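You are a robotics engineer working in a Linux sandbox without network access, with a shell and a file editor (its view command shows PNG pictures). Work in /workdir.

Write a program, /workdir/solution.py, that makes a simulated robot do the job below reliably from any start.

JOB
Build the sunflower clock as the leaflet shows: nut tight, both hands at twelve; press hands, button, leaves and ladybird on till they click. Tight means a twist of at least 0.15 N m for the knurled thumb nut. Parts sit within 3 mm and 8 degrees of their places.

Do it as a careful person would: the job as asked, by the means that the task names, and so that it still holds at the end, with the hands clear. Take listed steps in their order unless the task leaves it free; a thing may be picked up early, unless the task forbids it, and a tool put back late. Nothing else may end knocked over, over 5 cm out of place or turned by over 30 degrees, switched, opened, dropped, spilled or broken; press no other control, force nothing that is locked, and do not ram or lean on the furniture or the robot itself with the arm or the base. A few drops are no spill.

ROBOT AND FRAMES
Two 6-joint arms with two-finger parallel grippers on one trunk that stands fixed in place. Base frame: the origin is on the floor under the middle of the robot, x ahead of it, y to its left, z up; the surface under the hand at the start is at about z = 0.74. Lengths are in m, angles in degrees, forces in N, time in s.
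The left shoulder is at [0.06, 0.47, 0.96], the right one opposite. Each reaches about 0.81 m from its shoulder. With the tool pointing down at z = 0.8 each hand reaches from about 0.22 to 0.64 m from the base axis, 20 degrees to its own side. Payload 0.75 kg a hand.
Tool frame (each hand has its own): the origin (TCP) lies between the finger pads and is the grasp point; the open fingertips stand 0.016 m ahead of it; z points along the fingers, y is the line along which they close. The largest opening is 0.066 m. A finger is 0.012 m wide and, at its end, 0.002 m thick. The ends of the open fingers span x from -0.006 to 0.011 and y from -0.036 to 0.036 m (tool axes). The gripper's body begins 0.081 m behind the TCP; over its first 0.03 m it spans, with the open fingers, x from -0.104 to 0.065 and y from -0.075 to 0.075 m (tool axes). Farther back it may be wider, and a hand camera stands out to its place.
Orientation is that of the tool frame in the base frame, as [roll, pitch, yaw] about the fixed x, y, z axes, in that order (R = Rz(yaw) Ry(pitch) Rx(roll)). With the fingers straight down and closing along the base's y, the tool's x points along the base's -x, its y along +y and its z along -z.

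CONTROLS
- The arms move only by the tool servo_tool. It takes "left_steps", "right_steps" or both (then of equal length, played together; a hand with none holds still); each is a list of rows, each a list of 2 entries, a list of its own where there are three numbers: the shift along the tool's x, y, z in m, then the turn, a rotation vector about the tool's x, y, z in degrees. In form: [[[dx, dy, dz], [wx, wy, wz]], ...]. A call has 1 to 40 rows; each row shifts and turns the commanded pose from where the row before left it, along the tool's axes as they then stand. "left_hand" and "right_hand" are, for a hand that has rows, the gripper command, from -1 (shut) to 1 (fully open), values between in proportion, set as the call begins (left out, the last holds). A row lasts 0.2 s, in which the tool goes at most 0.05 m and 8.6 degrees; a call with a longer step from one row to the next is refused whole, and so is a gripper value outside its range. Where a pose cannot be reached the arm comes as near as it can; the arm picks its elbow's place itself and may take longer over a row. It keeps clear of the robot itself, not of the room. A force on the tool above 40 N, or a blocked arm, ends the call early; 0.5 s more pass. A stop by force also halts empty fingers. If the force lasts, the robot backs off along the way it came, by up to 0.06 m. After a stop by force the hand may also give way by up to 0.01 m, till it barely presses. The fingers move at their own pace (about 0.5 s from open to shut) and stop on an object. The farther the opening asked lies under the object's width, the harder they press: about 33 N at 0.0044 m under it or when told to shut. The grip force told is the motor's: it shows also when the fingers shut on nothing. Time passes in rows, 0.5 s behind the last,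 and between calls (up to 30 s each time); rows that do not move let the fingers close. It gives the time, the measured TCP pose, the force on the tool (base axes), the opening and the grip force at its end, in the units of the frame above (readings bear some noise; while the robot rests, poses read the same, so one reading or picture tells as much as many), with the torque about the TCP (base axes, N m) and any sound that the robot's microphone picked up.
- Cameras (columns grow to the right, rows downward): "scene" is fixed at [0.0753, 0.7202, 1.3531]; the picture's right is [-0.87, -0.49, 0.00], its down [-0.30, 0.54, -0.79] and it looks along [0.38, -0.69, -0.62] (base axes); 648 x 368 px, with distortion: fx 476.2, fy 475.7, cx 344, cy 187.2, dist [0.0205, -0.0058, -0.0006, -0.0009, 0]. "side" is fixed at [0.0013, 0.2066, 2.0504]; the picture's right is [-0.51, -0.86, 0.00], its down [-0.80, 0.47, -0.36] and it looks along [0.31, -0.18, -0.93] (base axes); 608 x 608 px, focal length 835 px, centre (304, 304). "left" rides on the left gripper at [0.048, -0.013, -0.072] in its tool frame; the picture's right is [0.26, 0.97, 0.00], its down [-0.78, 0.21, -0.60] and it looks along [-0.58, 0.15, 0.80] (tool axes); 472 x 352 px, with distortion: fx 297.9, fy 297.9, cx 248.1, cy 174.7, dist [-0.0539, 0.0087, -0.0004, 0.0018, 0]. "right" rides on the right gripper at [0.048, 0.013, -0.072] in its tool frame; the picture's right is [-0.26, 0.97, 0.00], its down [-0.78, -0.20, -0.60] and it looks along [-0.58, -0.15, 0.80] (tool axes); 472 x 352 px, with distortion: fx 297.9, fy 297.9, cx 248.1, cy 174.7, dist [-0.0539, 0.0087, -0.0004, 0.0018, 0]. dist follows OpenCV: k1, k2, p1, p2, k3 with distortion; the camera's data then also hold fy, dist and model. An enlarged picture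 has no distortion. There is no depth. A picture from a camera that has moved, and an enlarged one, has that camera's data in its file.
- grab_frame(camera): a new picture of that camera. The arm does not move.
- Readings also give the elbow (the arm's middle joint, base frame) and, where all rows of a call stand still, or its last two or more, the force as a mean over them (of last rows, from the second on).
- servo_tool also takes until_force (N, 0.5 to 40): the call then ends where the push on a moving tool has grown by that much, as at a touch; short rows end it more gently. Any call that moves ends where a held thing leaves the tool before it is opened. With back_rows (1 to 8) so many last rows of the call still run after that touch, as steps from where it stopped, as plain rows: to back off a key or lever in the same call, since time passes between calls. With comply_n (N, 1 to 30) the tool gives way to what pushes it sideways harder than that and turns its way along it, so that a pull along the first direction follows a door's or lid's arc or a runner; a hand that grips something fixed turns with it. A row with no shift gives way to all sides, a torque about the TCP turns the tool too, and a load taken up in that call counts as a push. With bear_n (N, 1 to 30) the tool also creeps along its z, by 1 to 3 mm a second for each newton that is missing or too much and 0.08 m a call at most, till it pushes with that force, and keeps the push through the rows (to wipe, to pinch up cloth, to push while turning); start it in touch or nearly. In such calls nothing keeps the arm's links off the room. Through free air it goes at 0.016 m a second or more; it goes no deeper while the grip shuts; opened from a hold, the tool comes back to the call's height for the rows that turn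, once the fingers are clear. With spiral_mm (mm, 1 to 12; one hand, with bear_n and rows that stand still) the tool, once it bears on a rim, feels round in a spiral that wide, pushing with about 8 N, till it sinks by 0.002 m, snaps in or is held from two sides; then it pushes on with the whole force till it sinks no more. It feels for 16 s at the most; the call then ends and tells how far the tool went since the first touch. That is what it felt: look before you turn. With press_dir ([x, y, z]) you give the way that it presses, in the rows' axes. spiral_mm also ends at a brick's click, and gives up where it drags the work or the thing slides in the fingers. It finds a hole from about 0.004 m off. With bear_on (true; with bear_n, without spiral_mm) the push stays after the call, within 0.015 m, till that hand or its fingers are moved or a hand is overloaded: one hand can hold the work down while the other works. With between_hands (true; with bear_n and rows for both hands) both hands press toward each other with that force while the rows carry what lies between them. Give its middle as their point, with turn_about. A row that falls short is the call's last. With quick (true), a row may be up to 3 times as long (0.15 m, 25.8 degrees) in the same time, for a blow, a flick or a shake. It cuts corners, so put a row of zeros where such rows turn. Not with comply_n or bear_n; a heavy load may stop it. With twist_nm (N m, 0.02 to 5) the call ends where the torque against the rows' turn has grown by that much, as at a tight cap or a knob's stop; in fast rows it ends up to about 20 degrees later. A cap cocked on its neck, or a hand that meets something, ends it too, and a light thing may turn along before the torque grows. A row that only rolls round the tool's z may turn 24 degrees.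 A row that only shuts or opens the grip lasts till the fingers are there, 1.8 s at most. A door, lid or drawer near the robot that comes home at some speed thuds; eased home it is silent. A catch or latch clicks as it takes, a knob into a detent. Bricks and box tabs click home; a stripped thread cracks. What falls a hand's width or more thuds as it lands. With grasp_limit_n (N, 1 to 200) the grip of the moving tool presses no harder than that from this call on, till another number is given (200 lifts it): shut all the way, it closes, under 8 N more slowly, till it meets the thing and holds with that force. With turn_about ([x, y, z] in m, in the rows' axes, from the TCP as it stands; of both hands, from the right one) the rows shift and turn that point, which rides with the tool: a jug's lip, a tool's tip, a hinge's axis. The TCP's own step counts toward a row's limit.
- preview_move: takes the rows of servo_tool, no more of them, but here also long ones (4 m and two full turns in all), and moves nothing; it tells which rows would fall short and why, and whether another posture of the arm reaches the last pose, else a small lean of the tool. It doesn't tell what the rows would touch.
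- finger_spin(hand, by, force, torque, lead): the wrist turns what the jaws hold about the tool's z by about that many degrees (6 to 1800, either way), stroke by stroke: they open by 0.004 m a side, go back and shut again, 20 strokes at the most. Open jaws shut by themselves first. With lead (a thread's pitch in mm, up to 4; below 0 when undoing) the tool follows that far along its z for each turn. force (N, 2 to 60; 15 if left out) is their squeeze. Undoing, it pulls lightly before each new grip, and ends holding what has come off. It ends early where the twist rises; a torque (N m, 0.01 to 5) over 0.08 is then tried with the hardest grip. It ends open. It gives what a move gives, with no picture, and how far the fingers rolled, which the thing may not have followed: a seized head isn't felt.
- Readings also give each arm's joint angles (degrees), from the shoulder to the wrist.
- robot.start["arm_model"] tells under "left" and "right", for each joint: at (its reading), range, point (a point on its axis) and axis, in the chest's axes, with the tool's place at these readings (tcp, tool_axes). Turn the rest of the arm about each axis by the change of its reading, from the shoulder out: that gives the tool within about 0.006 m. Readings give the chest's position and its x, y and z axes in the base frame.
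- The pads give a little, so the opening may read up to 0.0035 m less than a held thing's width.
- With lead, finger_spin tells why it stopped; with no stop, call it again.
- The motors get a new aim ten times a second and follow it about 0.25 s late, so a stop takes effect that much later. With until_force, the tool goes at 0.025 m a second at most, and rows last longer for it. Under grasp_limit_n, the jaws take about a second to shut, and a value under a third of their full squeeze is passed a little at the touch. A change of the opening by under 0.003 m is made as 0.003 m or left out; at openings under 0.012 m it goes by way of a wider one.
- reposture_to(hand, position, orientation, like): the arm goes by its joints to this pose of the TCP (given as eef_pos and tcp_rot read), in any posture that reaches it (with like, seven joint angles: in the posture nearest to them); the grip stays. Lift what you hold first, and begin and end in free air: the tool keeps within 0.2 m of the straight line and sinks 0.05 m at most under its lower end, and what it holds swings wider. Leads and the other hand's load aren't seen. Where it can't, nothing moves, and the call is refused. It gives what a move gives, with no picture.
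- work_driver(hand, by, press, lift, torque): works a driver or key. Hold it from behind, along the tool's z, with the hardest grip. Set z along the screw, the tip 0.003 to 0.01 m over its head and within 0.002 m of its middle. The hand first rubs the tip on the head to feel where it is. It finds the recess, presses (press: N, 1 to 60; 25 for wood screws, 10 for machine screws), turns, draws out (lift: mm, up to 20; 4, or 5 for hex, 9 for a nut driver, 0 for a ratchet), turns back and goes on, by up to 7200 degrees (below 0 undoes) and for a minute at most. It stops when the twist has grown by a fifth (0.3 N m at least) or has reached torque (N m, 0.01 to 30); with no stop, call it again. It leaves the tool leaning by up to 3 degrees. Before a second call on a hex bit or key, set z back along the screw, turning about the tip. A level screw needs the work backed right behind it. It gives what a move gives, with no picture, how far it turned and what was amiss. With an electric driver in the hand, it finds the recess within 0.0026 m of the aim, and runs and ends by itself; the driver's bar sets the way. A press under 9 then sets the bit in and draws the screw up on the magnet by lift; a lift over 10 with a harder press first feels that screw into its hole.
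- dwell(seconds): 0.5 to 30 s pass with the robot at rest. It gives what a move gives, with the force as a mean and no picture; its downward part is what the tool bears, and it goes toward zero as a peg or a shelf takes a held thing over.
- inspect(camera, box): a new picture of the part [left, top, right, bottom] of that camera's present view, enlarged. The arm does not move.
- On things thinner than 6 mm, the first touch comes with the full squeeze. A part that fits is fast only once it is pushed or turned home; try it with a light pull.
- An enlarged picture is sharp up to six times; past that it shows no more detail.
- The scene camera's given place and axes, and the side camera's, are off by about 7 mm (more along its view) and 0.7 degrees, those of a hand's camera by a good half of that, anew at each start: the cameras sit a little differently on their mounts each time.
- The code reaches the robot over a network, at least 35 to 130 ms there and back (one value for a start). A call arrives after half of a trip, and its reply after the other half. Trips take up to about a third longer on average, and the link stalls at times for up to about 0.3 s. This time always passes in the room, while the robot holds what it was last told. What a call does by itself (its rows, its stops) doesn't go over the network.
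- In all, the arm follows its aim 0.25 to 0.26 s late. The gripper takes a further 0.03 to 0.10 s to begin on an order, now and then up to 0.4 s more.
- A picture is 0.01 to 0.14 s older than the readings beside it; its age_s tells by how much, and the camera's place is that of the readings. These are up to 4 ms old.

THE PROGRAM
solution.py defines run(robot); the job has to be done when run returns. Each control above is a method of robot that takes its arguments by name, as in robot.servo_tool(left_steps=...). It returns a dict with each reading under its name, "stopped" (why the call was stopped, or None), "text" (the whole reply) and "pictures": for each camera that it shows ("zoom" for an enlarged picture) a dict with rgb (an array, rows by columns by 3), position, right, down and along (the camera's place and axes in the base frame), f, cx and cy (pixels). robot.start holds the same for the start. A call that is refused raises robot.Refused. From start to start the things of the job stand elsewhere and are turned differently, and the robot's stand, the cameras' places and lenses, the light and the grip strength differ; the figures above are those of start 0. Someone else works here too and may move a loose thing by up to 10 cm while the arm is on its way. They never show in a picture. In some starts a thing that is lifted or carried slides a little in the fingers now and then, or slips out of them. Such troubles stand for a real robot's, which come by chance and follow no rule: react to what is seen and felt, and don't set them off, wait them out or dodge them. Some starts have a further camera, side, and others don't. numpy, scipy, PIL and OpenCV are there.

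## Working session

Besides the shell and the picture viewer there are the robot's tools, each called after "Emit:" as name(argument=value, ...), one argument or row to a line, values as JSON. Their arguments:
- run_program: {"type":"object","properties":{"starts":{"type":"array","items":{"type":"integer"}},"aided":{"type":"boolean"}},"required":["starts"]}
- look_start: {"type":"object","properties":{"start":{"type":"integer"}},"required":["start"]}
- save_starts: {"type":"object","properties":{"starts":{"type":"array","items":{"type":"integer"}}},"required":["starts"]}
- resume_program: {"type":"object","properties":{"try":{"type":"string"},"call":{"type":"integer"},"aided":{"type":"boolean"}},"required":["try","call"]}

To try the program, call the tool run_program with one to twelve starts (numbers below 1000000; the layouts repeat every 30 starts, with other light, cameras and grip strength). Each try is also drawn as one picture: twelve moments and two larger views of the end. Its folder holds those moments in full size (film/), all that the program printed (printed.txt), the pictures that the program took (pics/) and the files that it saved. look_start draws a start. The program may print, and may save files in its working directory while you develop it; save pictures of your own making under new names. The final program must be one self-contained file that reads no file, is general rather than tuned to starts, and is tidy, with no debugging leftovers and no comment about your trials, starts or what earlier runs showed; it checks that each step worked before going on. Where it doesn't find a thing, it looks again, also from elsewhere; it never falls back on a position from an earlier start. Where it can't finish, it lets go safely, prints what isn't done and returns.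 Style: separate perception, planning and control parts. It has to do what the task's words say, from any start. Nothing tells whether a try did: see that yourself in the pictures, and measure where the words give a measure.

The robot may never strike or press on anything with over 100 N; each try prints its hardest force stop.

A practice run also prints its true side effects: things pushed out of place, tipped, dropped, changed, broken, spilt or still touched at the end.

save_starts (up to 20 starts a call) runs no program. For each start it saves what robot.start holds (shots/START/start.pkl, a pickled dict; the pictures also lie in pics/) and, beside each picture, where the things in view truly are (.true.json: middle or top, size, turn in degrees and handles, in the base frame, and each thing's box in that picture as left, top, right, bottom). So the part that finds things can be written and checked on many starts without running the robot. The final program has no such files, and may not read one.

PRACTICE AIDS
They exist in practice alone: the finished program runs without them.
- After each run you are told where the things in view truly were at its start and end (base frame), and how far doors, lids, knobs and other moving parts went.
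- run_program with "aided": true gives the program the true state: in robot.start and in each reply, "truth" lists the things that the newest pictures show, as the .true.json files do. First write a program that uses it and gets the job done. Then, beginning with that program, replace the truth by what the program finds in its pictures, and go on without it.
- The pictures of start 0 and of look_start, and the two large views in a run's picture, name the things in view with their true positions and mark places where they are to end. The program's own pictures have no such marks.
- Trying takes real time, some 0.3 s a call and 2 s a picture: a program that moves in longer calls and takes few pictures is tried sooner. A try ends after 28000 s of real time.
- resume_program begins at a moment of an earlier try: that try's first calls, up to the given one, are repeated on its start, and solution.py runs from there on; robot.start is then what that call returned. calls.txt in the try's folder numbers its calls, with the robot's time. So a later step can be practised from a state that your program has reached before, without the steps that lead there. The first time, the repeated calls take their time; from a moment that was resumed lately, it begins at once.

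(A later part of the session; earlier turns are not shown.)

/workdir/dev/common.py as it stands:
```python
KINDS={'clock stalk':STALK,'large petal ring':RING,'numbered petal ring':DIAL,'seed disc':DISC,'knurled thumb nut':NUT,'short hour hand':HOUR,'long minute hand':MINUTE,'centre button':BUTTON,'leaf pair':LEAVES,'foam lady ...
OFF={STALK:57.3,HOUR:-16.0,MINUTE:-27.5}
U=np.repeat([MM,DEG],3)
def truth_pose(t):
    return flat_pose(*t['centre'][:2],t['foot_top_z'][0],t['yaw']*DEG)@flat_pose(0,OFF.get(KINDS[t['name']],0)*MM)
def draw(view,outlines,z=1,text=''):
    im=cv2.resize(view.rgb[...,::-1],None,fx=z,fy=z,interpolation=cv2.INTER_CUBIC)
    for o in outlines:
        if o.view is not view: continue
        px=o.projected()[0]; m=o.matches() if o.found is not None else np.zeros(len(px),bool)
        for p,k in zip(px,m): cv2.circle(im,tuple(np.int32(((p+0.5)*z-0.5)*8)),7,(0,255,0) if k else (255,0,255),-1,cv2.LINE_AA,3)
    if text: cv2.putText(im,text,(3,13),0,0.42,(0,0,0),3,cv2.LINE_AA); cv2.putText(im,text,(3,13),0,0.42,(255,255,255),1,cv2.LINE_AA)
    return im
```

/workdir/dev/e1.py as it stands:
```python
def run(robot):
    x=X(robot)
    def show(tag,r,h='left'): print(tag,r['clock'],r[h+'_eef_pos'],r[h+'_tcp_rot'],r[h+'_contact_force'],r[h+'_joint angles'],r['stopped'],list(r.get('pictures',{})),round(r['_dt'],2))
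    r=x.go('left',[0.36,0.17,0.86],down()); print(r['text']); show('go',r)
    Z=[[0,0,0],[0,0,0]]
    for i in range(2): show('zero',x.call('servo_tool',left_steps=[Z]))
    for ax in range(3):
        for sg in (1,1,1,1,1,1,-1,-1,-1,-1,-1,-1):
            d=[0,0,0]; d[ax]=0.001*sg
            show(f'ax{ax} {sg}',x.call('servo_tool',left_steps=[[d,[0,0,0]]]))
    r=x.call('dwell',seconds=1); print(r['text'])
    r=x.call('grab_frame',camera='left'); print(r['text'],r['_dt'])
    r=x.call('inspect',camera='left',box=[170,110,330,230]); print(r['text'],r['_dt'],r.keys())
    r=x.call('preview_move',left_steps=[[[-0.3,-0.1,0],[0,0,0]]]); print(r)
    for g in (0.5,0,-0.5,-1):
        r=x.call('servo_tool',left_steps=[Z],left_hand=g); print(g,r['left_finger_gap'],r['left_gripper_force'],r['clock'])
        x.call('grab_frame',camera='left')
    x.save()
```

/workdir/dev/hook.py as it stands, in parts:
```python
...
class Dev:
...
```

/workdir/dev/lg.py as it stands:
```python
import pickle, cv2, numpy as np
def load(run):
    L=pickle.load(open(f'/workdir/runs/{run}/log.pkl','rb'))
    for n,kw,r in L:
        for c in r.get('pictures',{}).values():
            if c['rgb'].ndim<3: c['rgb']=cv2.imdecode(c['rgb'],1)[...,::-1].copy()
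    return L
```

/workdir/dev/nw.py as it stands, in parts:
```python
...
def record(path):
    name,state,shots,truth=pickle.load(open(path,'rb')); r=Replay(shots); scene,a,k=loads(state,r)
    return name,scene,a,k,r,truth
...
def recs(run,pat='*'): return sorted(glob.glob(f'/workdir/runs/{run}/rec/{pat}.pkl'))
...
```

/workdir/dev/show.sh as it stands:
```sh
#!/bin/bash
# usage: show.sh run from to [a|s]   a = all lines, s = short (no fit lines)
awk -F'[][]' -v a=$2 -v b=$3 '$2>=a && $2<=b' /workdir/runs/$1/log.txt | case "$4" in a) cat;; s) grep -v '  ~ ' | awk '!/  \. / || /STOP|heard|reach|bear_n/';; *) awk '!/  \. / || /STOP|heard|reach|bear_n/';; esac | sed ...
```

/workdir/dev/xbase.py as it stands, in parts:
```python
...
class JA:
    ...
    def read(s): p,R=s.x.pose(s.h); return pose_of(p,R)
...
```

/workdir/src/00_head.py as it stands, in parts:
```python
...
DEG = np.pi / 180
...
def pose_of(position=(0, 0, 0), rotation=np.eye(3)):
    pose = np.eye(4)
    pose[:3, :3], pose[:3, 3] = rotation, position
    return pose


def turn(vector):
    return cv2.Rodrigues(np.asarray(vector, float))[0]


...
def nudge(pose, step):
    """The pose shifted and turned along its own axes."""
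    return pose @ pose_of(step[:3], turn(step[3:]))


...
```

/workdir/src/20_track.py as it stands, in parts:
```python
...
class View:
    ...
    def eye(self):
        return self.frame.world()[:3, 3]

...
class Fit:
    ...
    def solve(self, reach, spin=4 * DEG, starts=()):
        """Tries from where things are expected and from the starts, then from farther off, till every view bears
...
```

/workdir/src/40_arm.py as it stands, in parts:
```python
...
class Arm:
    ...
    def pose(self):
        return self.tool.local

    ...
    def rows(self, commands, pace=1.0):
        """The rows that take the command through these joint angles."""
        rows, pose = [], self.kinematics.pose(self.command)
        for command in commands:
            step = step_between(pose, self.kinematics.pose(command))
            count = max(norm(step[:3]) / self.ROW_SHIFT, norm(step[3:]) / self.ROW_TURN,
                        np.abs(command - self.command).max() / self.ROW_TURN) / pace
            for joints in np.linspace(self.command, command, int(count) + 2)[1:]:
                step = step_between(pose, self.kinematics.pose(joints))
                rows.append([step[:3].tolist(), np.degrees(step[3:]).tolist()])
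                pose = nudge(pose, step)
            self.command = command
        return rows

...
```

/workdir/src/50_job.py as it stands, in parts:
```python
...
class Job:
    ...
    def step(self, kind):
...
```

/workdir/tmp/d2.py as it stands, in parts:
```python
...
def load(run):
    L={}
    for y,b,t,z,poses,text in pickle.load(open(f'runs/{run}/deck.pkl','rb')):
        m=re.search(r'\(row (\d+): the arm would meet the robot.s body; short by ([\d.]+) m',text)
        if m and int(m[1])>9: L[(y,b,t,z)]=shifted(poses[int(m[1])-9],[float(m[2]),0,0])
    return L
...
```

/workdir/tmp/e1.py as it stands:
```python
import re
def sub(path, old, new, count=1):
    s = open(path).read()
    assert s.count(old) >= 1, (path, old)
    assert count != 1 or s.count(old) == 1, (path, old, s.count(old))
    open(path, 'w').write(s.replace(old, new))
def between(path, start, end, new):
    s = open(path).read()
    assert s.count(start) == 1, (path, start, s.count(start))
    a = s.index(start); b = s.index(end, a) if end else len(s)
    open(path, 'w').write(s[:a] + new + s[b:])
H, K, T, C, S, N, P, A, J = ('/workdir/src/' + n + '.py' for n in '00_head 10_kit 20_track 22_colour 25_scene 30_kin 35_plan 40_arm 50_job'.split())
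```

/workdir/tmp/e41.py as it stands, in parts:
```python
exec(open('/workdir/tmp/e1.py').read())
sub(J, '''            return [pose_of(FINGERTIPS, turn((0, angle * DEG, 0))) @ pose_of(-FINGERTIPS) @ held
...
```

```bash
cd /workdir && cat > tmp/m4.py <<'EOF'
import pickle,sys,numpy as np
np.set_printoptions(precision=2,suppress=True,linewidth=220,floatmode='fixed')
M=pickle.load(open(f'/workdir/runs/{sys.argv[1]}/moves.pkl','rb')); a,b=int(sys.argv[2]),int(sys.argv[3]); d=np.degrees
for m in M:
    if a<=m['call']<=b:
        print(m['call'],m['side'][0],len(m['path']),'F' if m['free'] else '-','want',d(m['path'][-1]-m['before'])[:5],'got',d(m['after']-m['before'])[:5],'cmd-after',d(m['command']-m['after'])[:5],'lead',d(m['lead'])[:5])
EOF
python3 tmp/m4.py 030_start5 686 792 | sed 's/  */ /g; s/\[ /[/g'; for s in 9 6 11 17 25; do echo $s; grep 'nut \[.*tool' runs/030_start$s/log.txt | sed 's/.*tool//; s/  */ /g' | awk '{printf "%s | ", $0}' | cut -c1-600; echo; done
```

```text
688 r 2 F want [-0.92 2.17 4.22 -0.14 -6.62] got [-0.86 1.92 4.59 -0.35 -6.90] cmd-after [-0.12 -0.24 -0.36 0.11 -0.07] lead [-0.02 -1.21 -0.37 0.14 0.06]
689 r 19 - want [0.00 0.00 0.00 0.70 1.87] got [-0.13 0.01 0.42 0.55 1.67] cmd-after [0.11 -1.23 -0.79 0.14 0.52] lead [-0.02 -1.21 -0.37 0.14 0.06]
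694 r 1 F want [0.33 -0.20 2.99 -0.48 -4.81] got [0.19 -0.15 3.14 -0.47 -4.96] cmd-after [0.18 -2.11 -0.32 -0.02 -0.05] lead [0.03 -1.23 -0.43 0.14 0.12]
695 r 1 F want [0.00 -0.13 0.00 0.00 0.00] got [0.02 -0.16 -0.00 -0.00 0.02] cmd-after [0.01 -2.06 -0.42 0.14 0.10] lead [0.02 -1.22 -0.43 0.14 0.11]
696 r 1 F want [0.00 0.00 0.00 0.30 -0.00] got [-0.02 -0.05 0.14 0.46 0.20] cmd-after [0.04 -1.17 -0.56 0.13 -0.09] lead [0.03 -1.20 -0.48 0.07 0.03]
697 r 1 F want [0.00 0.00 0.00 -0.12 -0.37] got [-0.02 0.04 -0.13 -0.23 0.02] cmd-after [0.05 -1.24 -0.35 0.03 -0.60] lead [0.04 -1.21 -0.43 0.12 -0.12]
698 r 1 F want [0.00 0.00 0.00 0.18 -0.22] got [0.01 -0.04 0.09 0.07 -0.54] cmd-after [0.02 -1.17 -0.52 0.37 -0.10] lead [0.03 -1.20 -0.47 0.16 0.00]
703 r 1 F want [0.00 0.00 0.00 -0.10 0.36] got [0.02 -0.01 0.02 0.00 0.13] cmd-after [0.02 -1.19 -0.49 -0.11 0.48] lead [0.03 -1.19 -0.47 0.12 0.09]
705 r 38 - want [0.00 0.00 0.00 -1.63 -0.11] got [0.13 -0.02 -0.00 -1.59 0.13] cmd-after [-0.11 -1.17 -0.47 0.26 0.13] lead [0.03 -1.19 -0.47 0.12 0.09]
707 r 38 - want [0.00 0.00 0.00 1.62 0.13] got [0.00 -0.12 0.39 1.61 0.16] cmd-after [0.02 -1.07 -0.87 -0.04 0.34] lead [0.03 -1.19 -0.47 0.12 0.09]
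712 r 1 F want [0.00 0.00 0.00 -0.22 -0.44] got [-0.01 0.02 0.06 -0.23 -0.43] cmd-after [0.04 -1.21 -0.53 -0.06 -0.20] lead [0.03 -1.20 -0.50 0.12 0.09]
714 r 38 - want [0.00 0.00 0.00 -1.62 -0.12] got [0.15 -0.10 0.13 -1.46 0.09] cmd-after [-0.12 -1.10 -0.63 0.13 0.16] lead [0.03 -1.20 -0.50 0.12 0.09]
716 r 38 - want [0.00 0.00 0.00 1.62 0.12] got [0.01 -0.08 0.42 1.61 0.52] cmd-after [0.02 -1.12 -0.91 -0.04 -0.03] lead [0.03 -1.20 -0.50 0.12 0.09]
721 r 1 F want [0.00 0.00 0.00 -0.31 -0.99] got [0.02 0.06 -0.21 -0.45 -0.71] cmd-after [0.02 -1.26 -0.29 0.08 -0.48] lead [0.03 -1.22 -0.41 0.18 -0.03]
723 r 38 - want [0.00 0.00 0.00 -1.64 -0.11] got [0.29 -0.26 0.46 -1.54 -0.16] cmd-after [-0.27 -0.97 -0.87 0.24 0.34] lead [0.03 -1.22 -0.41 0.18 -0.03]
725 r 38 - want [0.00 0.00 0.00 1.64 0.12] got [0.00 -0.10 0.76 1.54 -0.01] cmd-after [0.02 -1.12 -1.17 0.12 0.42] lead [0.03 -1.22 -0.41 0.18 -0.03]
730 r 1 F want [0.00 -0.27 0.00 0.00 0.00] got [0.03 -0.50 0.50 0.00 -0.29] cmd-after [-0.00 -1.85 -0.91 0.17 0.26] lead [0.01 -1.13 -0.61 0.17 0.09]
731 r 1 F want [0.00 0.00 0.00 -0.08 -1.05] got [-0.02 -0.02 0.04 0.00 -1.15] cmd-after [0.04 -1.11 -0.65 -0.06 -0.13] lead [0.02 -1.12 -0.63 0.14 0.13]
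733 r 38 - want [0.00 0.00 0.00 -1.66 -0.12] got [0.20 -0.17 0.46 -1.40 -0.09] cmd-after [-0.18 -0.95 -1.09 0.05 0.41] lead [0.02 -1.12 -0.63 0.14 0.13]
735 r 38 - want [0.00 0.00 0.00 1.66 0.13] got [0.03 -0.08 0.65 1.56 0.07] cmd-after [-0.01 -1.05 -1.27 0.07 0.49] lead [0.02 -1.12 -0.63 0.14 0.13]
740 r 1 F want [0.05 1.37 -3.17 -0.41 2.82] got [0.02 0.97 -2.21 -0.38 2.44] cmd-after [0.15 0.11 -1.79 -0.06 0.81] lead [0.04 -0.96 -0.95 0.13 0.28]
741 r 1 F want [0.00 0.00 0.00 0.04 -0.80] got [-0.01 0.03 0.17 0.08 -0.98] cmd-after [0.05 -0.99 -1.12 0.27 0.11] lead [0.04 -0.97 -0.95 0.11 0.35]
742 r 1 F want [0.00 -0.21 0.00 0.00 0.00] got [0.02 -0.38 0.33 0.00 -0.09] cmd-after [0.02 -1.69 -1.28 0.11 0.44] lead [0.03 -0.91 -0.95 0.11 0.39]
744 r 38 - want [0.00 0.00 0.00 -1.64 -0.13] got [0.14 -0.08 0.31 -1.47 0.18] cmd-after [-0.11 -0.83 -1.26 0.12 0.41] lead [0.03 -0.91 -0.95 0.11 0.39]
746 r 38 - want [0.00 0.00 0.00 1.63 0.13] got [0.03 -0.10 0.74 1.55 0.13] cmd-after [0.01 -0.81 -1.69 0.03 0.71] lead [0.03 -0.91 -0.95 0.11 0.39]
751 r 1 F want [0.04 0.61 -1.67 -0.18 0.67] got [0.02 0.29 -0.85 -0.30 0.57] cmd-after [0.05 0.27 -2.09 0.06 0.83] lead [0.04 -0.78 -0.95 0.16 0.43]
752 r 1 F want [0.00 0.00 0.00 0.16 -0.93] got [-0.02 -0.04 0.26 0.45 -1.07] cmd-after [0.06 -0.74 -1.21 0.02 0.23] lead [0.05 -0.77 -0.95 0.04 0.49]
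753 r 1 F want [0.00 -0.20 0.00 0.00 0.00] got [0.04 -0.03 0.26 -0.08 -0.02] cmd-after [0.01 -1.83 -1.21 0.12 0.51] lead [0.03 -0.84 -0.95 0.07 0.49]
754 r 1 F want [0.00 -0.31 0.00 0.00 0.00] got [-0.01 -0.11 0.01 0.08 0.03] cmd-after [0.04 -1.95 -0.96 -0.00 0.46] lead [0.04 -0.92 -0.95 0.04 0.48]
755 r 1 F want [0.00 -0.20 0.00 0.00 0.00] got [-0.01 -0.11 0.03 0.00 0.08] cmd-after [0.05 -1.94 -0.98 0.04 0.40] lead [0.04 -0.95 -0.95 0.04 0.45]
756 r 1 F want [0.00 0.00 0.00 -0.29 -0.60] got [0.01 -0.01 -0.05 -0.31 -0.36] cmd-after [0.03 -0.94 -0.90 -0.09 -0.11] lead [0.04 -0.95 -0.93 0.05 0.35]
762 r 38 - want [0.00 0.00 0.00 -1.66 -0.11] got [0.21 -0.18 0.50 -1.69 -0.29] cmd-after [-0.18 -0.76 -1.43 0.23 0.89] lead [0.04 -0.95 -0.93 0.05 0.35]
764 r 38 - want [0.00 0.00 0.00 1.65 0.13] got [0.03 -0.17 0.74 1.39 0.25] cmd-after [0.00 -0.78 -1.67 0.16 0.59] lead [0.04 -0.95 -0.93 0.05 0.35]
769 r 1 F want [-0.34 1.13 -2.74 0.52 1.59] got [-0.01 0.85 -1.81 0.47 1.23] cmd-after [-0.38 0.28 -2.27 0.25 1.07] lead [-0.09 -0.83 -0.95 0.07 0.50]
770 r 1 F want [-0.32 0.28 -0.93 0.05 0.36] got [-0.28 0.28 -0.48 0.15 0.48] cmd-after [-0.26 0.14 -1.89 0.11 0.75] lead [-0.11 -0.84 -0.95 0.02 0.45]
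771 r 1 F want [0.00 -0.24 0.00 0.00 0.00] got [-0.02 -0.41 0.19 0.08 0.01] cmd-after [-0.09 -1.64 -1.14 -0.05 0.44] lead [-0.10 -0.77 -0.95 -0.01 0.45]
772 r 1 F want [0.00 0.00 0.00 -0.24 -0.81] got [-0.01 0.00 0.25 -0.15 -0.96] cmd-after [-0.09 -0.77 -1.20 -0.24 0.23] lead [-0.10 -0.77 -0.95 -0.04 0.50]
777 r 1 F want [0.00 0.00 0.00 0.00 -0.43] got [0.02 -0.05 0.10 -0.08 -0.26] cmd-after [-0.12 -0.72 -1.05 0.04 -0.01] lead [-0.10 -0.75 -0.95 -0.01 0.44]
778 r 1 F want [0.00 0.00 0.00 0.03 -0.28] got [-0.00 -0.03 0.09 -0.00 -0.07] cmd-after [-0.10 -0.72 -1.04 0.02 -0.14] lead [-0.10 -0.74 -0.95 0.00 0.35]
779 r 1 F want [0.00 0.00 0.00 0.03 -0.34] got [-0.04 0.03 0.40 -0.16 -0.86] cmd-after [-0.06 -0.77 -1.35 0.19 0.50] lead [-0.09 -0.75 -0.95 0.08 0.56]
780 r 1 F want [0.00 -0.31 0.00 0.00 0.00] got [-0.06 -0.36 0.43 0.23 -0.00] cmd-after [-0.03 -1.67 -1.38 -0.15 0.56] lead [-0.07 -0.73 -0.95 -0.01 0.56]
781 r 1 F want [0.00 -0.19 0.00 0.00 0.00] got [0.05 -0.31 0.30 -0.08 -0.06] cmd-after [-0.11 -1.57 -1.25 0.06 0.62] lead [-0.08 -0.68 -0.95 0.02 0.58]
782 r 1 F want [0.00 0.00 0.00 0.17 -0.71] got [-0.06 -0.12 0.90 0.07 -1.28] cmd-after [-0.03 -0.56 -1.85 0.27 0.84] lead [-0.06 -0.64 -0.95 0.05 0.70]
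783 r 1 F want [0.00 -0.38 0.00 0.00 0.00] got [0.03 -0.15 0.13 -0.00 0.30] cmd-after [-0.09 -1.81 -1.08 0.06 0.40] lead [-0.07 -0.73 -0.95 0.05 0.58]
784 r 1 F want [0.06 1.51 -3.48 0.02 3.14] got [0.06 1.41 -2.69 0.00 2.98] cmd-after [0.07 0.33 -2.23 0.07 0.98] lead [-0.07 -0.69 -0.95 0.06 0.64]
785 r 1 F want [0.00 -0.32 0.00 0.00 0.00] got [0.02 -0.62 0.84 0.15 -0.22] cmd-after [-0.09 -1.37 -1.79 -0.09 0.86] lead [-0.08 -0.57 -0.95 0.00 0.70]
786 r 1 F want [-0.02 0.72 -1.63 -0.13 0.38] got [-0.06 0.69 -1.01 -0.23 0.53] cmd-after [-0.03 0.40 -2.07 -0.08 0.81] lead [-0.06 -0.56 -0.95 0.04 0.64]
787 r 1 F want [0.05 0.03 -0.63 0.09 -0.15] got [0.04 0.04 -0.12 0.08 -0.13] cmd-after [0.08 -0.57 -1.96 0.21 0.38] lead [-0.06 -0.57 -0.95 0.04 0.63]
788 r 1 F want [0.00 -0.28 0.00 0.00 0.00] got [-0.02 -0.06 0.14 0.07 -0.01] cmd-after [-0.04 -1.73 -1.09 -0.03 0.64] lead [-0.05 -0.65 -0.95 0.01 0.64]
790 r 38 - want [0.00 0.00 0.00 -1.62 -0.12] got [-0.09 -0.23 0.55 -1.56 0.01] cmd-after [0.04 -0.42 -1.50 0.11 0.75] lead [-0.05 -0.65 -0.95 0.01 0.64]
792 r 38 - want [0.00 0.00 0.00 1.62 0.13] got [-0.94 -0.26 0.50 1.40 -0.29] cmd-after [0.89 -0.40 -1.45 0.07 1.30] lead [-0.05 -0.65 -0.95 0.01 0.64]
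9
 [ -0.6 0.9 -13.6 -0.6 -2. 0. ] |  [ 0.3 -0.5 0.8 0.5 -0.2 0. ] |  [-1.4 -0.7 -1.6 -0. -0.5 -0. ] |  [-0.1 -2. -4. -0.2 -0.2 -0. ] |  [ 0.3 -2.9 -5.5 -1.2 -0.2 0. ] |  [-0.5 -0.4 -0.7 -1. -0. 0. ] |  [ 1. -2.4 -5.6 -0.6 0.3 0. ] |  [ 1.5 -0.4 -1.3 -1.7 -0.6 -0. ] |  [ 2.3 -3.2 -7.6 0.6 -0.3 0. ] |  [ 1.5 -0.8 -0.2 -0.9 -1.4 -0. ] |  [ 3. -3.4 -10.4 0.2 -0.3 0. ] |  [ 0.9 -0.6 0.3 -0.9 -1.2 0. ] |  [ 2.2 -5.4 -8.9 0.2 -0.3 0. ] |  [ 0.3 -1.1 -1.1 -0.4 -0.6 -0. ] |  [ 7.7 -7.3 -12.2 0.7 0.4 -0. ] |  [ 3.8 -4. -4.5 0.5 0.5 -0. ] |  [ 1.9 -1. 0.9 -1.1 -1. 0. ] | 

6
 [ -0.4 1.5 -12.9 -0.8 -2.2 0. ] |  [ 0.8 0.2 0.1 0.1 -0.5 -0. ] |  [ 1.8 -3.1 -5.1 0.7 -0.1 0. ] |  [ 0.9 0.2 0.6 -0.5 -0.7 0. ] |  [ 0.4 -1.6 -2.8 -0.1 -0.6 0. ] |  [ 1.1 -1.6 -3.3 -0.4 -0.6 0. ] |  [ 2. -2.3 -7. -0.6 -0.6 -0. ] |  [ 0.2 -0.9 1.1 -0.3 -0.3 -0. ] |  [ 1. -0.9 -2.4 -0. 0.2 0. ] |  [ 2.6 -3.9 -7.9 0.3 0.3 -0. ] |  [ 1.9 -1.2 -0.6 -0.1 -0.3 -0. ] |  [ 4.6 -3.6 -8.2 -0.1 -0.8 0. ] |  [ 1.2 -0.7 -0.5 0.3 -0.4 -0. ] |  [ 7.2 -4.6 -13.3 0.9 0.9 0. ] |  [ 3.8 -3.1 -4.4 0.8 0.4 -0. ] |  [ 4.1 -3.5 -3.8 0.3 0.4 -0. ] |  [ 8.3 -5.7 -9.8 0.7 0.4 -0. ] |  [ 5.7 -4.2 2.5 0.4 0.6 -0. ] |  [

11
 [ -0.2 3.3 -11.7 -0.9 -2.2 -0. ] |  [-0.1 -0.8 0.9 0.6 -0.2 0. ] |  [-0.2 -1.3 -2.6 0.1 -0.2 -0. ] |  [ 0.2 -1.1 -3.8 -0.1 -0.7 -0. ] |  [ 1.1 -1.3 -5.9 -0.5 -0.8 -0. ] |  [-0.3 0.1 0.5 -1.2 -1.6 0. ] |  [ 0.1 -0.5 -2.5 -0.7 -0.6 0. ] |  [ 0.8 -1.4 -4.7 -1. -0.7 -0. ] |  [ 0.5 -3.4 -8.4 -0.1 -0.9 0. ] |  [ 2. -2.2 -4.2 -1.7 -1.6 0. ] |  [ 5.4 -7.1 -12.7 1. 1.2 0. ] |  [ 4. -3.2 -1.7 0.3 0.2 -0. ] |  [ 2.1 -2.4 3.4 -0.1 -0. -0. ] |  [ -2.9 -11.4 -18.5 1.3 1.5 -0. ] |  [ 1. 0.2 -1.3 0.1 1.1 -0. ] |  [-2.5 3.6 0.6 -0.8 0.3 -0. ] | 

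17
 [ -0.6 1.7 -10.5 -1.1 -1.7 -0. ] |  [ 1.5 -0.6 -0.5 0.8 -0.3 -0. ] |  [-0.1 -1.1 -6. -0.1 -0.8 -0. ] |  [ 0.8 0.5 -0.8 -0.8 -0.8 -0. ] |  [ 1.3 -3. -5.6 -0.4 -0.9 -0. ] |  [-1.1 0.3 -1. 0.1 -0.6 -0. ] |  [ 0.2 -1.2 -3.2 -0.1 -0.5 -0. ] |  [ 2.3 -2.8 -6.3 -0.1 -0.8 -0. ] |  [ 0.3 -1.1 0.2 -0.1 -0.4 -0. ] |  [ 1.6 -1. -5.2 -0.6 -0.3 0. ] |  [ 0.6 -0.8 0.3 -1. -0.8 0. ] |  [ 2.1 -2.6 -6. -0.7 -0.9 -0. ] |  [-0.2 -1.2 -1. -0.1 0. -0. ] |  [ 2.8 -3.7 -6.7 -0.3 0.3 0. ] |  [ 2.6 -2.2 0.2 -0.8 -1.1 -0. ] |  [ 5.7 -6.6 -8.7 0.5 0.8 -0. ] |  [ 4.1 -4.1 0.5 0. -0.3 -0. ] |  [ 3.6 -2.7 -1.8 0.2 0.5 -0. 

25
 [ 0.4 1.8 -12.7 -0.6 -2.1 0. ] |  [ 0.5 0.2 0.7 0.3 -0.1 0. ] |  [ 1.4 -1.2 -4.5 0.2 0.2 0. ] |  [ 2. -2.3 -5.3 -0.1 -0.2 -0. ] |  [ 0.7 -0.1 -0.1 -0.9 -0.7 0. ] |  [ 2.3 -4.5 -6.7 -0. -0.2 -0. ] |  [ 0. -0.2 -0.5 -0.1 0.1 -0. ] |  [ 0.4 -0.4 -2.1 0.3 0.1 -0. ] |  [ 1.7 -2.1 -6. -0.1 -0.2 0. ] |  [ 2.9 -1.6 -2.6 -0.4 -0.8 -0. ] |  [ 2.3 -3.9 -7.5 -0.4 -0.6 0. ] |  [ 2.4 -1.4 -2.6 0.1 0.5 -0. ] |  [ 6.9 -5.4 -13.5 0.5 0.9 0. ] |  [ 1.8 -1.5 3.5 0.2 0.2 -0. ] |  [ 8.1 -10.4 -10.9 0.8 0.9 -0. ] |  [ 5.5 -3.9 -5.4 0.5 0.8 -0. ] |  [ 4.6 -1.8 2.9 -0. 0.3 -0. ] |  [ 9. -5.2 -14.1 1.3 1.2 0. ] |  [ 
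```

```bash
cd /workdir && grep -n "def nudge" -A6 src/00_head.py; grep -n "def step_between" -A5 src/00_head.py; cat src/30_kin.py | sed -n 5,75p; head -c 600 runs/030_start9/calls.txt; grep -n "twist_nm" runs/030_start9/calls.txt | head -2 | cut -c1-700
```

```text
61:def nudge(pose, step):
62-    """The pose shifted and turned along its own axes."""
63-    return pose @ pose_of(step[:3], turn(step[3:]))
64-
65-
66-def step_between(first, second):
67-    """The inverse of nudge."""
66:def step_between(first, second):
67-    """The inverse of nudge."""
68-    relative = inverse(first) @ second
69-    return np.r_[relative[:3, 3], turn_vector(relative)]
70-
71-
# =============================================================================

class Kinematics:
    """One arm's six joints, from the model that the robot gives."""
    WEIGHTS = np.repeat([1.0, 0.15], 3)
    LEAST_BEND = 18 * DEG

    def __init__(self, model, chest):
        real = self.real = [k for k, axis in enumerate(model['axis']) if any(axis)]
        self.zero = np.radians(model['at'])[real]
        self.limits = np.radians(model['range'])[real].T
        self.points = apply(chest, np.array(model['point'])[real])
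        self.axes = unit(np.array(model['axis'])[real]) @ chest[:3, :3].T
        self.tool = chest @ pose_of(model['tcp'], nearest_rotation(np.array(model['tool_axes']).T))
        self.shoulder, elbow, wrist = self.points[[1, 2, 4]]
        links = np.array([elbow - self.shoulder, wrist - elbow, self.tool[:3, 3] - wrist])
        self.lengths = norm(links)
        self.bearing = bearing_of(wrist - self.shoulder)
        self.slopes = np.arctan2(links[:, 2], links @ heading(self.bearing))
        self.limits[0, 2] = self.zero[2] + self.slopes[1] - self.slopes[0] + self.LEAST_BEND

    def forward(self, joints):
        """The tool's pose and its Jacobian in base axes."""
        pose, points, axes = np.eye(4), [], []
        for point, axis, angle in zip(self.points, self.axes, joints - self.zero):
            points.append(apply(pose, point))
            axes.append(pose[:3, :3] @ axis)
            rotation = turn(axis * angle)
            pose = pose @ pose_of(point - rotation @ point, rotation)
        pose, axes = pose @ self.tool, np.array(axes)
        return pose, np.vstack([np.cross(axes, pose[:3, 3] - points).T, axes.T])

    def pose(self, joints):
        return self.forward(joints)[0]

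    def correction(self, joints, target, damping=1e-4, movable=True):
        """A step of the joints toward the target that stays small where the wrist is stretched, and the error."""
        pose, jacobian = self.forward(joints)
        error = self.WEIGHTS * np.r_[target[:3, 3] - pose[:3, 3], turn_vector(target[:3, :3] @ pose[:3, :3].T)]
        jacobian = self.WEIGHTS[:, None] * jacobian * movable
        return np.linalg.solve(jacobian.T @ jacobian + damping * np.eye(6), jacobian.T @ error), norm(error)

    def solve(self, target, joints, limits=(-np.inf, np.inf)):
        """The joints near the given ones, and within the limits, that come closest to the target."""
        joints = np.clip(joints, *limits)
        for _ in range(15):
            step, miss = self.correction(joints, target)
            if miss < 0.02 * MM:
                break
            blocked = np.where(step > 0, joints >= limits[1], joints <= limits[0])
            if blocked.any():
                step, _ = self.correction(joints, target, movable=~blocked)
            joints = np.clip(joints + step * min(1, 0.5 / max(np.abs(step).max(), 1e-9)), *limits)
        return joints

    def rough_posture(self, target):
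        """The joints, with the elbow up and the forearm unrolled, that put the wrist where the target needs it."""
        away = target[:3, 3] - self.lengths[2] * target[:3, 2] - self.shoulder
        bearing, rise = bearing_of(away), np.arctan2(away[2], np.hypot(*away[:2]))
        bend = np.arccos(min(norm(away) / self.lengths[:2].sum(), 1))
        slopes = [rise + bend, rise - bend, np.arctan2(target[2, 2], target[:3, 2] @ heading(bearing))]
        joints = self.zero.copy()
        joints[0] += np.sign(self.axes[0, 2]) * wrap(bearing - self.bearing)
        joints[[1, 2, 4]] -= np.diff(np.r_[0, slopes - self.slopes])
        roll = yaw_of(target @ HANGING) - yaw_of(self.tool @ HANGING) - bearing + self.bearing
        joints[3], joints[5] = 0, wrap(joints[5] + np.sign(self.axes[5, 2]) * roll)
        return joints

    def leeway(self, joints):
        """How far the joints stay from their limits, as an angle at the shoulder."""
        return (np.minimum(joints - self.limits[0], self.limits[1] - joints) * [1, 1, 0.5, 1, 1, 0.5]).min()
1 1.0 s servo_tool
2 2.1 s dwell
3 2.1 s inspect
4 3.3 s servo_tool
5 4.4 s dwell
6 4.5 s inspect
7 5.5 s servo_tool
8 6.6 s dwell
9 6.6 s inspect
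10 7.9 s servo_tool
11 8.9 s dwell
12 9.0 s inspect
13 12.4 s servo_tool
14 13.6 s servo_tool
15 16.4 s servo_tool
16 17.5 s servo_tool
17 20.0 s servo_tool
18 21.1 s dwell
19 21.1 s inspect
20 22.8 s dwell
21 22.8 s inspect
22 24.3 s dwell
23 24.4 s inspect
24 25.6 s dwell
25 25.7 s inspect
26 26.9 s dwell
27 26.9 s inspect
28 28.1 s dwell
29 28.2 s inspect
30 29.4 s dwell
31 29.4 s inspect
32 30.6 s dwell
33 30.7 s inspect
34 32.7 s servo_tool
35 
```

```bash
cd /workdir && cat > tmp/m5.py <<'EOF'
exec(open('/workdir/dev/nw.py').read())
Dev.log=open('/dev/null','w')
np.set_printoptions(precision=2,suppress=True,linewidth=220,floatmode='fixed')
run,a,b=sys.argv[1],int(sys.argv[2]),int(sys.argv[3]); d=np.degrees
M=pickle.load(open(f'/workdir/runs/{run}/moves.pkl','rb'))
name,scene,*_=record(recs(run,'*watch_thumb')[-1])
M=[m for m in M if a<=m['call']<=b]; arm=[x for x in scene.arms if x.side==M[-1]['side']][0]; M=[m for m in M if m['side']==arm.side]
K=arm.kinematics
def after(p,s): return p@pose_of((0,0,0),turn(s[3:]))@pose_of(s[:3])
def mid(p,s): return p@pose_of((0,0,0),turn(s[3:]/2))@pose_of(s[:3])@pose_of((0,0,0),turn(s[3:]/2))
def euler(p,s): return p@pose_of(s[:3],Rotation.from_euler('xyz',s[3:]).as_matrix())
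def rnd(p,s): return nudge(p,np.r_[s[:3].round(4),np.radians(np.degrees(s[3:]).round(1))])
conv=dict(mine=nudge,after=after,mid=mid,euler=euler)
P={k:K.pose(M[0]['c0']) for k in conv}
for m in M:
    arm.command=m['c0']; commands=[];before=m['before'];ways=np.zeros(6)
    for j in m['path']:
        mv=np.abs(j-before)>0.04*DEG; ways,before=np.where(mv,np.sign(j-before),ways),np.where(mv,j,before); commands.append(j+ways*arm.PLAY)
    commands=np.array(commands); commands+=m['command']-commands[-1]
    rows=arm.rows(commands,m['pace'])
    for k,f in conv.items():
        for r in rows: P[k]=f(P[k],np.r_[r[0],np.radians(r[1])])
    if len(m['path'])>10: print(m['call'],*[f"{k} {d(K.solve(P[k],m['command'])-m['after'])[:5]}" for k in conv])
EOF
python3 tmp/m5.py 030_start5 688 792 | sed 's/  */ /g; s/\[ /[/g'; n=$(grep -m1 '>> stroke' runs/030_start9/log.txt | awk -F'[][]' '{print $2}');  python3 tmp/m5.py 030_start9 $n $((n+115)) | sed 's/  */ /g; s/\[ /[/g'
```

```text
689 mine [0.11 -1.23 -0.79 0.14 0.52] after [0.02 -1.32 -0.63 0.14 0.45] mid [0.06 -1.27 -0.70 0.14 0.48] euler [0.14 -1.20 -0.84 0.05 0.58]
705 mine [-0.11 -1.17 -0.47 0.26 0.13] after [-0.18 -1.39 -0.11 0.26 -0.01] mid [-0.15 -1.28 -0.28 0.26 0.06] euler [-0.08 -1.09 -0.64 0.18 0.33]
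707 mine [0.02 -1.07 -0.87 -0.04 0.34] after [-0.08 -1.43 -0.24 -0.04 0.07] mid [-0.03 -1.26 -0.54 -0.04 0.20] euler [0.06 -0.93 -1.15 -0.16 0.68]
714 mine [-0.12 -1.10 -0.63 0.13 0.16] after [-0.20 -1.57 0.21 0.13 -0.20] mid [-0.16 -1.34 -0.21 0.13 -0.02] euler [-0.09 -0.90 -1.04 0.04 0.66]
716 mine [0.02 -1.12 -0.91 -0.04 -0.03] after [-0.09 -1.73 0.19 -0.04 -0.52] mid [-0.03 -1.43 -0.36 -0.04 -0.27] euler [0.06 -0.85 -1.46 -0.18 0.62]
723 mine [-0.27 -0.97 -0.87 0.24 0.34] after [-0.35 -1.71 0.46 0.23 -0.26] mid [-0.31 -1.34 -0.19 0.23 0.03] euler [-0.23 -0.64 -1.53 0.13 1.14]
725 mine [0.02 -1.12 -1.17 0.12 0.42] after [-0.10 -2.00 0.42 0.12 -0.29] mid [-0.04 -1.57 -0.36 0.12 0.05] euler [0.07 -0.74 -1.95 -0.03 1.37]
733 mine [-0.18 -0.95 -1.09 0.05 0.41] after [-0.28 -1.93 0.69 0.04 -0.39] mid [-0.23 -1.45 -0.18 0.05 -0.00] euler [-0.14 -0.52 -1.98 -0.05 1.51]
735 mine [-0.01 -1.05 -1.27 0.07 0.49] after [-0.15 -2.18 0.79 0.08 -0.45] mid [-0.08 -1.63 -0.22 0.07 0.01] euler [0.04 -0.56 -2.28 -0.07 1.73]
744 mine [-0.11 -0.83 -1.26 0.12 0.41] after [-0.20 -2.20 1.22 0.10 -0.70] mid [-0.15 -1.53 0.02 0.11 -0.16] euler [-0.08 -0.26 -2.41 0.06 1.82]
746 mine [0.01 -0.81 -1.69 0.03 0.71] after [-0.13 -2.31 1.04 0.02 -0.52] mid [-0.06 -1.58 -0.28 0.03 0.08] euler [0.05 -0.19 -2.95 -0.08 2.25]
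762 mine [-0.18 -0.76 -1.43 0.23 0.89] after [-0.30 -2.41 1.56 0.21 -0.45] mid [-0.24 -1.61 0.11 0.22 0.20] euler [-0.15 -0.09 -2.79 0.17 2.57]
764 mine [0.00 -0.78 -1.67 0.16 0.59] after [-0.16 -2.56 1.56 0.15 -0.87] mid [-0.08 -1.69 -0.01 0.16 -0.16] euler [0.05 -0.06 -3.14 0.05 2.41]
790 mine [0.04 -0.42 -1.50 0.11 0.75] after [-0.06 -2.50 2.30 0.08 -0.97] mid [-0.01 -1.49 0.46 0.09 -0.14] euler [0.06 0.36 -3.08 0.09 2.69]
792 mine [0.89 -0.40 -1.45 0.07 1.30] after [0.73 -2.55 2.47 0.05 -0.47] mid [0.81 -1.50 0.57 0.06 0.38] euler [0.92 0.42 -3.13 -0.01 3.37]
638 mine [0.02 -1.14 -0.37 0.07 0.12] after [-0.04 -1.23 -0.22 0.07 0.06] mid [-0.01 -1.18 -0.29 0.07 0.09] euler [0.05 -1.11 -0.42 -0.01 0.17]
651 mine [-0.16 -1.13 -0.40 0.21 0.05] after [-0.20 -1.33 -0.06 0.21 -0.10] mid [-0.18 -1.23 -0.22 0.21 -0.03] euler [-0.15 -1.05 -0.57 0.18 0.26]
653 mine [0.01 -1.22 -0.10 -0.09 -0.38] after [-0.05 -1.55 0.50 -0.10 -0.64] mid [-0.02 -1.39 0.21 -0.09 -0.51] euler [0.03 -1.07 -0.39 -0.15 -0.02]
661 mine [-0.13 -1.23 0.05 0.09 -0.28] after [-0.16 -1.74 0.96 0.07 -0.68] mid [-0.14 -1.49 0.50 0.08 -0.47] euler [-0.11 -1.02 -0.37 0.05 0.23]
663 mine [0.01 -1.27 0.29 0.00 -0.34] after [-0.05 -1.93 1.48 -0.01 -0.88] mid [-0.02 -1.60 0.89 -0.00 -0.61] euler [0.03 -1.00 -0.26 -0.06 0.32]
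672 mine [-0.20 -1.37 0.25 0.10 -0.62] after [-0.25 -2.20 1.74 0.08 -1.28] mid [-0.22 -1.79 1.01 0.09 -0.96] euler [-0.18 -1.04 -0.42 0.07 0.18]
674 mine [-0.05 -1.46 0.60 0.01 -0.53] after [-0.11 -2.44 2.38 -0.00 -1.32] mid [-0.08 -1.96 1.51 0.01 -0.93] euler [-0.02 -1.05 -0.20 -0.05 0.43]
688 mine [-0.05 -1.76 1.01 0.02 -0.77] after [-0.15 -2.97 3.17 -0.01 -1.72] mid [-0.10 -2.38 2.11 0.00 -1.25] euler [-0.02 -1.32 0.12 -0.04 0.30]
690 mine [-0.14 -1.59 1.11 -0.10 -0.90] after [-0.24 -2.93 3.50 -0.12 -1.95] mid [-0.19 -2.27 2.33 -0.11 -1.44] euler [-0.10 -1.08 0.09 -0.18 0.33]
710 mine [-0.17 -1.74 1.08 0.06 -1.02] after [-0.29 -3.31 3.88 0.02 -2.25] mid [-0.23 -2.54 2.51 0.04 -1.65] euler [-0.13 -1.18 -0.05 -0.02 0.35]
712 mine [-0.09 -1.68 1.34 -0.05 -1.05] after [-0.21 -3.40 4.41 -0.08 -2.41] mid [-0.15 -2.55 2.91 -0.07 -1.75] euler [-0.04 -1.04 0.05 -0.17 0.48]
737 mine [-0.07 -1.90 1.19 -0.08 -0.99] after [-0.19 -3.94 4.84 -0.13 -2.61] mid [-0.13 -2.94 3.06 -0.11 -1.82] euler [-0.02 -1.19 -0.24 -0.17 0.70]
739 mine [-0.00 -1.89 1.63 -0.08 -1.19] after [-0.14 -4.09 5.55 -0.11 -2.93] mid [-0.07 -3.01 3.64 -0.10 -2.09] euler [0.05 -1.09 0.02 -0.21 0.68]
```

```bash
cd /workdir && cat > solution.py <<'EOF'
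import numpy as np
from scipy.spatial.transform import Rotation as R
def run(robot):
    def go(rows):
        for k in range(0, len(rows), 40): r = robot.servo_tool(right_steps=rows[k:k+40])
        return r
    def read():
        r = go([[[0,0,-0.02],[0,0,0]], [[0.02,0.02,0],[4,4,4]], [[0,0,0],[-4,-4,-4]], [[-0.02,-0.02,0],[0,0,0]], [[0,0,0.02],[0,0,0]]])
        T = np.eye(4); T[:3,3] = r['right_eef_pos']; T[:3,:3] = R.from_euler('xyz', r['right_tcp_rot'], degrees=True).as_matrix(); return T
    read(); a = read()
    def test(name, rows):
        nonlocal a
        go(rows); b = read(); d = np.linalg.inv(a) @ b; a = b
        print(name, (d[:3,3]*1e3).round(1), np.degrees(R.from_matrix(d[:3,:3]).as_rotvec()).round(2))
    test('none', [[[0,0,0],[0,0,0]]])
    test('turn .04x80', [[[0,0,0],[0,0.04,0]]]*80)
    test('turn -.14x40', [[[0,0,0],[0,-0.14,0]]]*40)
    test('turn .004x120', [[[0,0,0],[0,0.004,0]]]*120)
    test('turn .4x10', [[[0,0,0],[0,0.4,0]]]*10)
    test('shift .04x120', [[[0.00004,0,0],[0,0,0]]]*120)
    test('shift -.44x40', [[[-0.00044,0,0],[0,0,0]]]*40)
    test('shift .14x80', [[[0.00014,0,0],[0,0,0]]]*80)
    rot = R.from_rotvec(np.radians([0,0,8])).as_matrix()
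    back = (-rot.T @ [0.005,0,0]).tolist()
    test('conv shift', [[[0.005,0,0],[0,0,8]], [back,[0,0,-8]]]*20)
    test('conv turn', [[[0,0,0],[0,1,8]], [[0,0,0],[0,-1,-8]]]*20)
    test('conv small', [[[0,0,0],[0,0.1,8]], [[0,0,0],[0,-0.1,-8]]]*20)
    test('small+roll', [[[0,0,0],[0,0.1,8]], [[0,0,0],[0,0,-8]]]*20)
    test('small shift+roll', [[[0.0004,0,0],[0,0,8]], [[0,0,0],[0,0,-8]]]*20)
EOF
```

```text
(no output)
```

Emit:
run_program(
  starts=[0],
  aided=true,
)

```text
start 0: the program ran to its end; ended at 175 s after 34 calls; force stops 0; side effects: none; picture: runs/031_start0/film.png
truly, at the start (base frame, m): clock stalk middle [0.336, 0.065, 0.787], turned -93.0 degrees; large petal ring middle [0.523, 0.279, 0.745], turned -100.0 degrees; numbered petal ring middle [0.485, -0.177, 0.745], turned 172.0 degrees; seed disc middle [0.336, 0.168, 0.746], turned -102.0 degrees; knurled thumb nut middle [0.376, -0.042, 0.745], turned 170.0 degrees; short hour hand middle [0.286, -0.139, 0.745], turned 30.0 degrees; long minute hand middle [0.371, -0.207, 0.745], turned -9.0 degrees; centre button middle [0.248, -0.061, 0.747], turned 34.0 degrees; leaf pair middle [0.318, 0.29, 0.746], turned -66.0 degrees; foam ladybird middle [0.263, 0.183, 0.749], turned -142.0 degrees; spire middle [0.282, 0.435, 0.758], turned -90.0 degrees
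truly, at the end (base frame, m): clock stalk middle [0.336, 0.065, 0.787], turned -93.0 degrees; large petal ring middle [0.523, 0.279, 0.745], turned -100.0 degrees; numbered petal ring middle [0.485, -0.177, 0.745], turned 172.0 degrees; seed disc middle [0.336, 0.168, 0.746], turned -102.0 degrees; knurled thumb nut middle [0.376, -0.042, 0.745], turned 170.0 degrees; short hour hand middle [0.286, -0.139, 0.745], turned 30.0 degrees; long minute hand middle [0.371, -0.207, 0.745], turned -9.0 degrees; centre button middle [0.248, -0.061, 0.747], turned 34.0 degrees; leaf pair middle [0.318, 0.29, 0.746], turned -66.0 degrees; foam ladybird middle [0.263, 0.183, 0.749], turned -142.0 degrees; spire middle [0.282, 0.435, 0.758], turned -90.0 degrees
none [ 0.3 -0.5  1.3] [ 0.41  0.49 -0.31]
turn .04x80 [1.1 0.2 0. ] [-0.01  2.9   0.13]
turn -.14x40 [-1.2  1.7  0.3] [-0.29 -5.71 -0.38]
turn .004x120 [-0.9 -1.9 -0.2] [0.11 0.11 0.3 ]
turn .4x10 [ 1.   0.3 -0.2] [ 0.    3.9  -0.08]
shift .04x120 [-1.8 -0.1 -1.4] [-0.1  0.  -0. ]
shift -.44x40 [-14.3   0.4   1.1] [0.29 0.3  0.19]
shift .14x80 [ 6.9 -0.9 -1.4] [-0.31 -0.1   0.1 ]
conv shift [-0.3 -0.2  1.6] [ 0. -0. -0.]
conv turn [0.5 0.4 1.5] [0.29 0.2  0.1 ]
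conv small [-0.1 -0.1  1.2] [-0.19 -0.3  -0.09]
small+roll [-1.5  0.8 -1.2] [ 0.01  1.9  -0.24]
small shift+roll [8.9 0.3 0.1] [-0.09  0.3  -0.11]
```

```bash
cd /workdir && cat > tmp/e42.py <<'EOF'
exec(open('/workdir/tmp/e1.py').read())
sub(A, '''        """The rows that take the command through these joint angles."""
''', '''        """The rows that take the command through these joint angles, rounded as the robot does, so that no error adds up."""
''')
sub(A, '''                rows.append([step[:3].tolist(), np.degrees(step[3:]).tolist()])
                pose = nudge(pose, step)
''', '''                rows.append([step[:3].round(4).tolist(), np.degrees(step[3:]).round(2).tolist()])
                pose = nudge(pose, np.r_[rows[-1][0], np.radians(rows[-1][1])])
''')
EOF
python3 tmp/e42.py; W=170 dev/show.sh 030_start6 985 1022 a | grep -v 'servo_ . 1 t'| tail -32; echo; W=170 dev/show.sh 030_start25 1062 1099 a | grep -v 'servo_ . 1 t'| tail -30
```

```text
[991] . repost r 0 {'hand': 'right', 'position': [0.3633478290712743, 0.007082749830790547, 0.8359051611799623], 'orientation': [178.8994544152825, 3.222580465004818, 106
[995] ~ watch_hour+stalk 0.74 0.78 0.70 0.74 tries 1
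[995] at [-0.1 0.3 0.3 0.3 -0.1 -0.] h 69.3 corr [0.3 0.2 2.4 -0.5 -0.2 -0.] [-0.2 0.9 0.1 -0.4 0.1 -0.1]
[995] >> release
[996] . servo_ r 2 {'right_hand': -0.21} t 1196.50 F [-3.7, -5.8, 1.1] [-3.33, -5.2, 0.46] M [0.12, -0.09, 0.01] gap 25.90 
[997] . servo_ r 3 t 1197.70 F [2.0, 3.0, -2.4] M [0.11, -0.01, 0.01] gap 25.90 
[1001] ~ watch_hour+stalk 0.78 0.81 0.91 0.77 tries 4
[1001] on post [-0.1 0.1 69.2] yaw 0.3 tilt 0.6
[1002] truth stalk [361.86 4.4 740.] -166.00 tilt 0 mine [360.38 7.28 740.02] -164.36
[1002] truth hour hand [0.27 -0.04 69.] 2.0 tilt 0 age 0 mine [-0.09 0.11 69.23] 0.3 0.6
[1002] >> step minute hand
[1002] >> place_stalk minute hand
[1002] >> take minute hand right tilt 0 cost 2.5
[1003] . repost l 0 {'hand': 'left', 'position': [0.2508474699155021, 0.17059839349717312, 0.8748297655261025], 'orientation': [178.5908754793107, 20.640318920027664, 121
[1004] . servo_ l 18 t 1207.40 F [0.6, -0.1, -2.2] M [-0.04, -0.14, 0.03] gap 66.00 
[1005] . repost r 0 {'hand': 'right', 'position': [0.3638820848990924, 0.007093617330154622, 0.8743975750952313], 'orientation': [178.35242139953593, 2.8762024631024574, 
[1006] . servo_ r 31 t 1215.00 F [0.0, 0.6, 1.3] M [-0.05, 0.1, 0.02] gap 25.90 
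[1007] . servo_ r 2 {'right_hand': 0.09} t 1216.20 F [-0.1, 0.2, 1.9] [0.41, 0.66, 2.08] M [-0.06, 0.1, -0.05] gap 35.70 
[1009] ~ sight_minute 0.92 tries 1
[1010] . servo_ r 6 t 1219.10 F [1.0, 0.8, 1.6] M [-0.07, 0.1, -0.03] gap 35.70 
[1010] settled [-0.1 0.5 -0.] 0.5
[1012] ~ sight_minute 0.90 tries 1
[1013] . servo_ r 3 t 1221.50 F [-2.1, -1.4, 1.7] M [-0.03, 0.13, -0.02] gap 35.70 
[1014] settled [0.7 0.4 0.6] 0.3
[1016] ? FAILED sight_minute 0.02 tries 3
[1018] ? FAILED sight_minute 0.05 tries 3
[1019] . servo_ r 2 {'right_hand': -1.0, 'grasp_limit_n': 200} t 1226.00 F [0.9, 0.4, -2.6] [1.0, 0.81, -2.59] M [0.03, -0.06, 0.02] gap 0.00 
[1019] !! setback take the fingers have missed the minute hand
[1020] truth stalk [361.86 4.4 740.] -166.00 tilt 0 mine [360.38 7.28 740.02] -164.36
[1020] >> let_go left
[1021] . servo_ l 2 {'left_hand': 1.0} t 1227.10 F [0.9, 0.8, -0.7] [0.82, -0.11, -0.34] M [-0.02, -0.05, 0.0] gap 66.00 
[1022] >> let_go right

[1066] >> step hour hand
[1066] >> place_stalk hour hand
[1066] >> take hour hand right tilt 0 cost 0.8
[1067] . repost l 0 {'hand': 'left', 'position': [0.31650818189725693, 0.14411856331574774, 0.8860502412008919], 'orientation': [-178.91509862404007, 43.04213745811631, 1
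[1068] . servo_ l 24 t 1275.10 F [-0.1, -0.3, -1.9] M [-0.01, -0.12, -0.01] gap 39.40 
[1069] . repost r 0 {'hand': 'right', 'position': [0.3566246800625717, -0.003980600336216611, 0.9127896354680963], 'orientation': [-178.5512169428426, -3.315183997400011,
[1070] . servo_ r 24 t 1281.40 F [0.8, -0.6, 0.6] M [-0.09, 0.1, -0.01] gap 50.30 
[1071] . servo_ r 2 {'right_hand': 0.09} t 1282.60 F [1.5, 0.3, 1.2] [0.14, 0.0, 0.98] M [-0.06, 0.11, -0.07] gap 36.40 
[1073] ~ sight_hour 0.91 tries 1
[1074] . servo_ r 6 t 1285.60 F [1.0, 0.1, 2.1] M [-0.11, 0.08, 0.0] gap 36.40 
[1075] settled [-0.3 1.3 0.7] 1.2
[1077] ~ sight_hour 0.93 tries 1
[1078] . servo_ r 3 t 1288.80 F [-1.5, -1.8, 1.6] M [-0.08, 0.03, 0.0] gap 36.40 
[1082] settled [-0.6 0.6 0.] 0.1
[1084] ~ sight_hour 0.91 tries 1
[1085] . servo_ r 2 {'right_hand': -1.0, 'grasp_limit_n': 200} t 1294.30 F [0.9, 0.5, 0.1] [1.37, 1.27, -0.93] M [0.12, -0.07, 0.0] gap 16.30 
[1087] ~ sight_hour 0.76 tries 1
[1090] ~ sight_held_hour 0.87 tries 1
[1090] hold [-0.1 -0. 0.3 0.8 -0.1 -0.1] gap 16.3
[1091] . repost r 0 {'hand': 'right', 'position': [0.32575773619673626, -0.24025729438025428, 0.8031646913788476], 'orientation': [-177.88208454383425, -0.589008257592637
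[1092] . servo_ r 31 t 1306.00 F [-4.2, -6.7, -0.9] M [0.1, -0.07, -0.01] gap 15.50 
[1094] ? FAILED sight_held_hour 0.37 tries 3
[1096] ? FAILED sight_held_hour 0.49 tries 3
[1096] hold [-0.1 -0. 0.3 0.8 -0.1 -0.1] gap 15.5
[1096] !! setback step the hour hand has slid
[1097] truth stalk [353.83 -5.35 740.] -165.00 tilt 0 mine [354.79 -2.21 740.] -165.48
[1097] truth hour hand [3.5 0.86 106.] -21.0 tilt 1 age 0 mine [3.64 -0.31 19.45] -95.3 179.4
[1097] >> let_go left
[1098] . servo_ l 2 {'left_hand': 0.5} t 1310.20 F [0.8, -1.0, -0.9] [0.79, 0.05, 0.32] M [-0.04, 0.11, 0.0] gap 49.50 
[1099] >> let_go right
```

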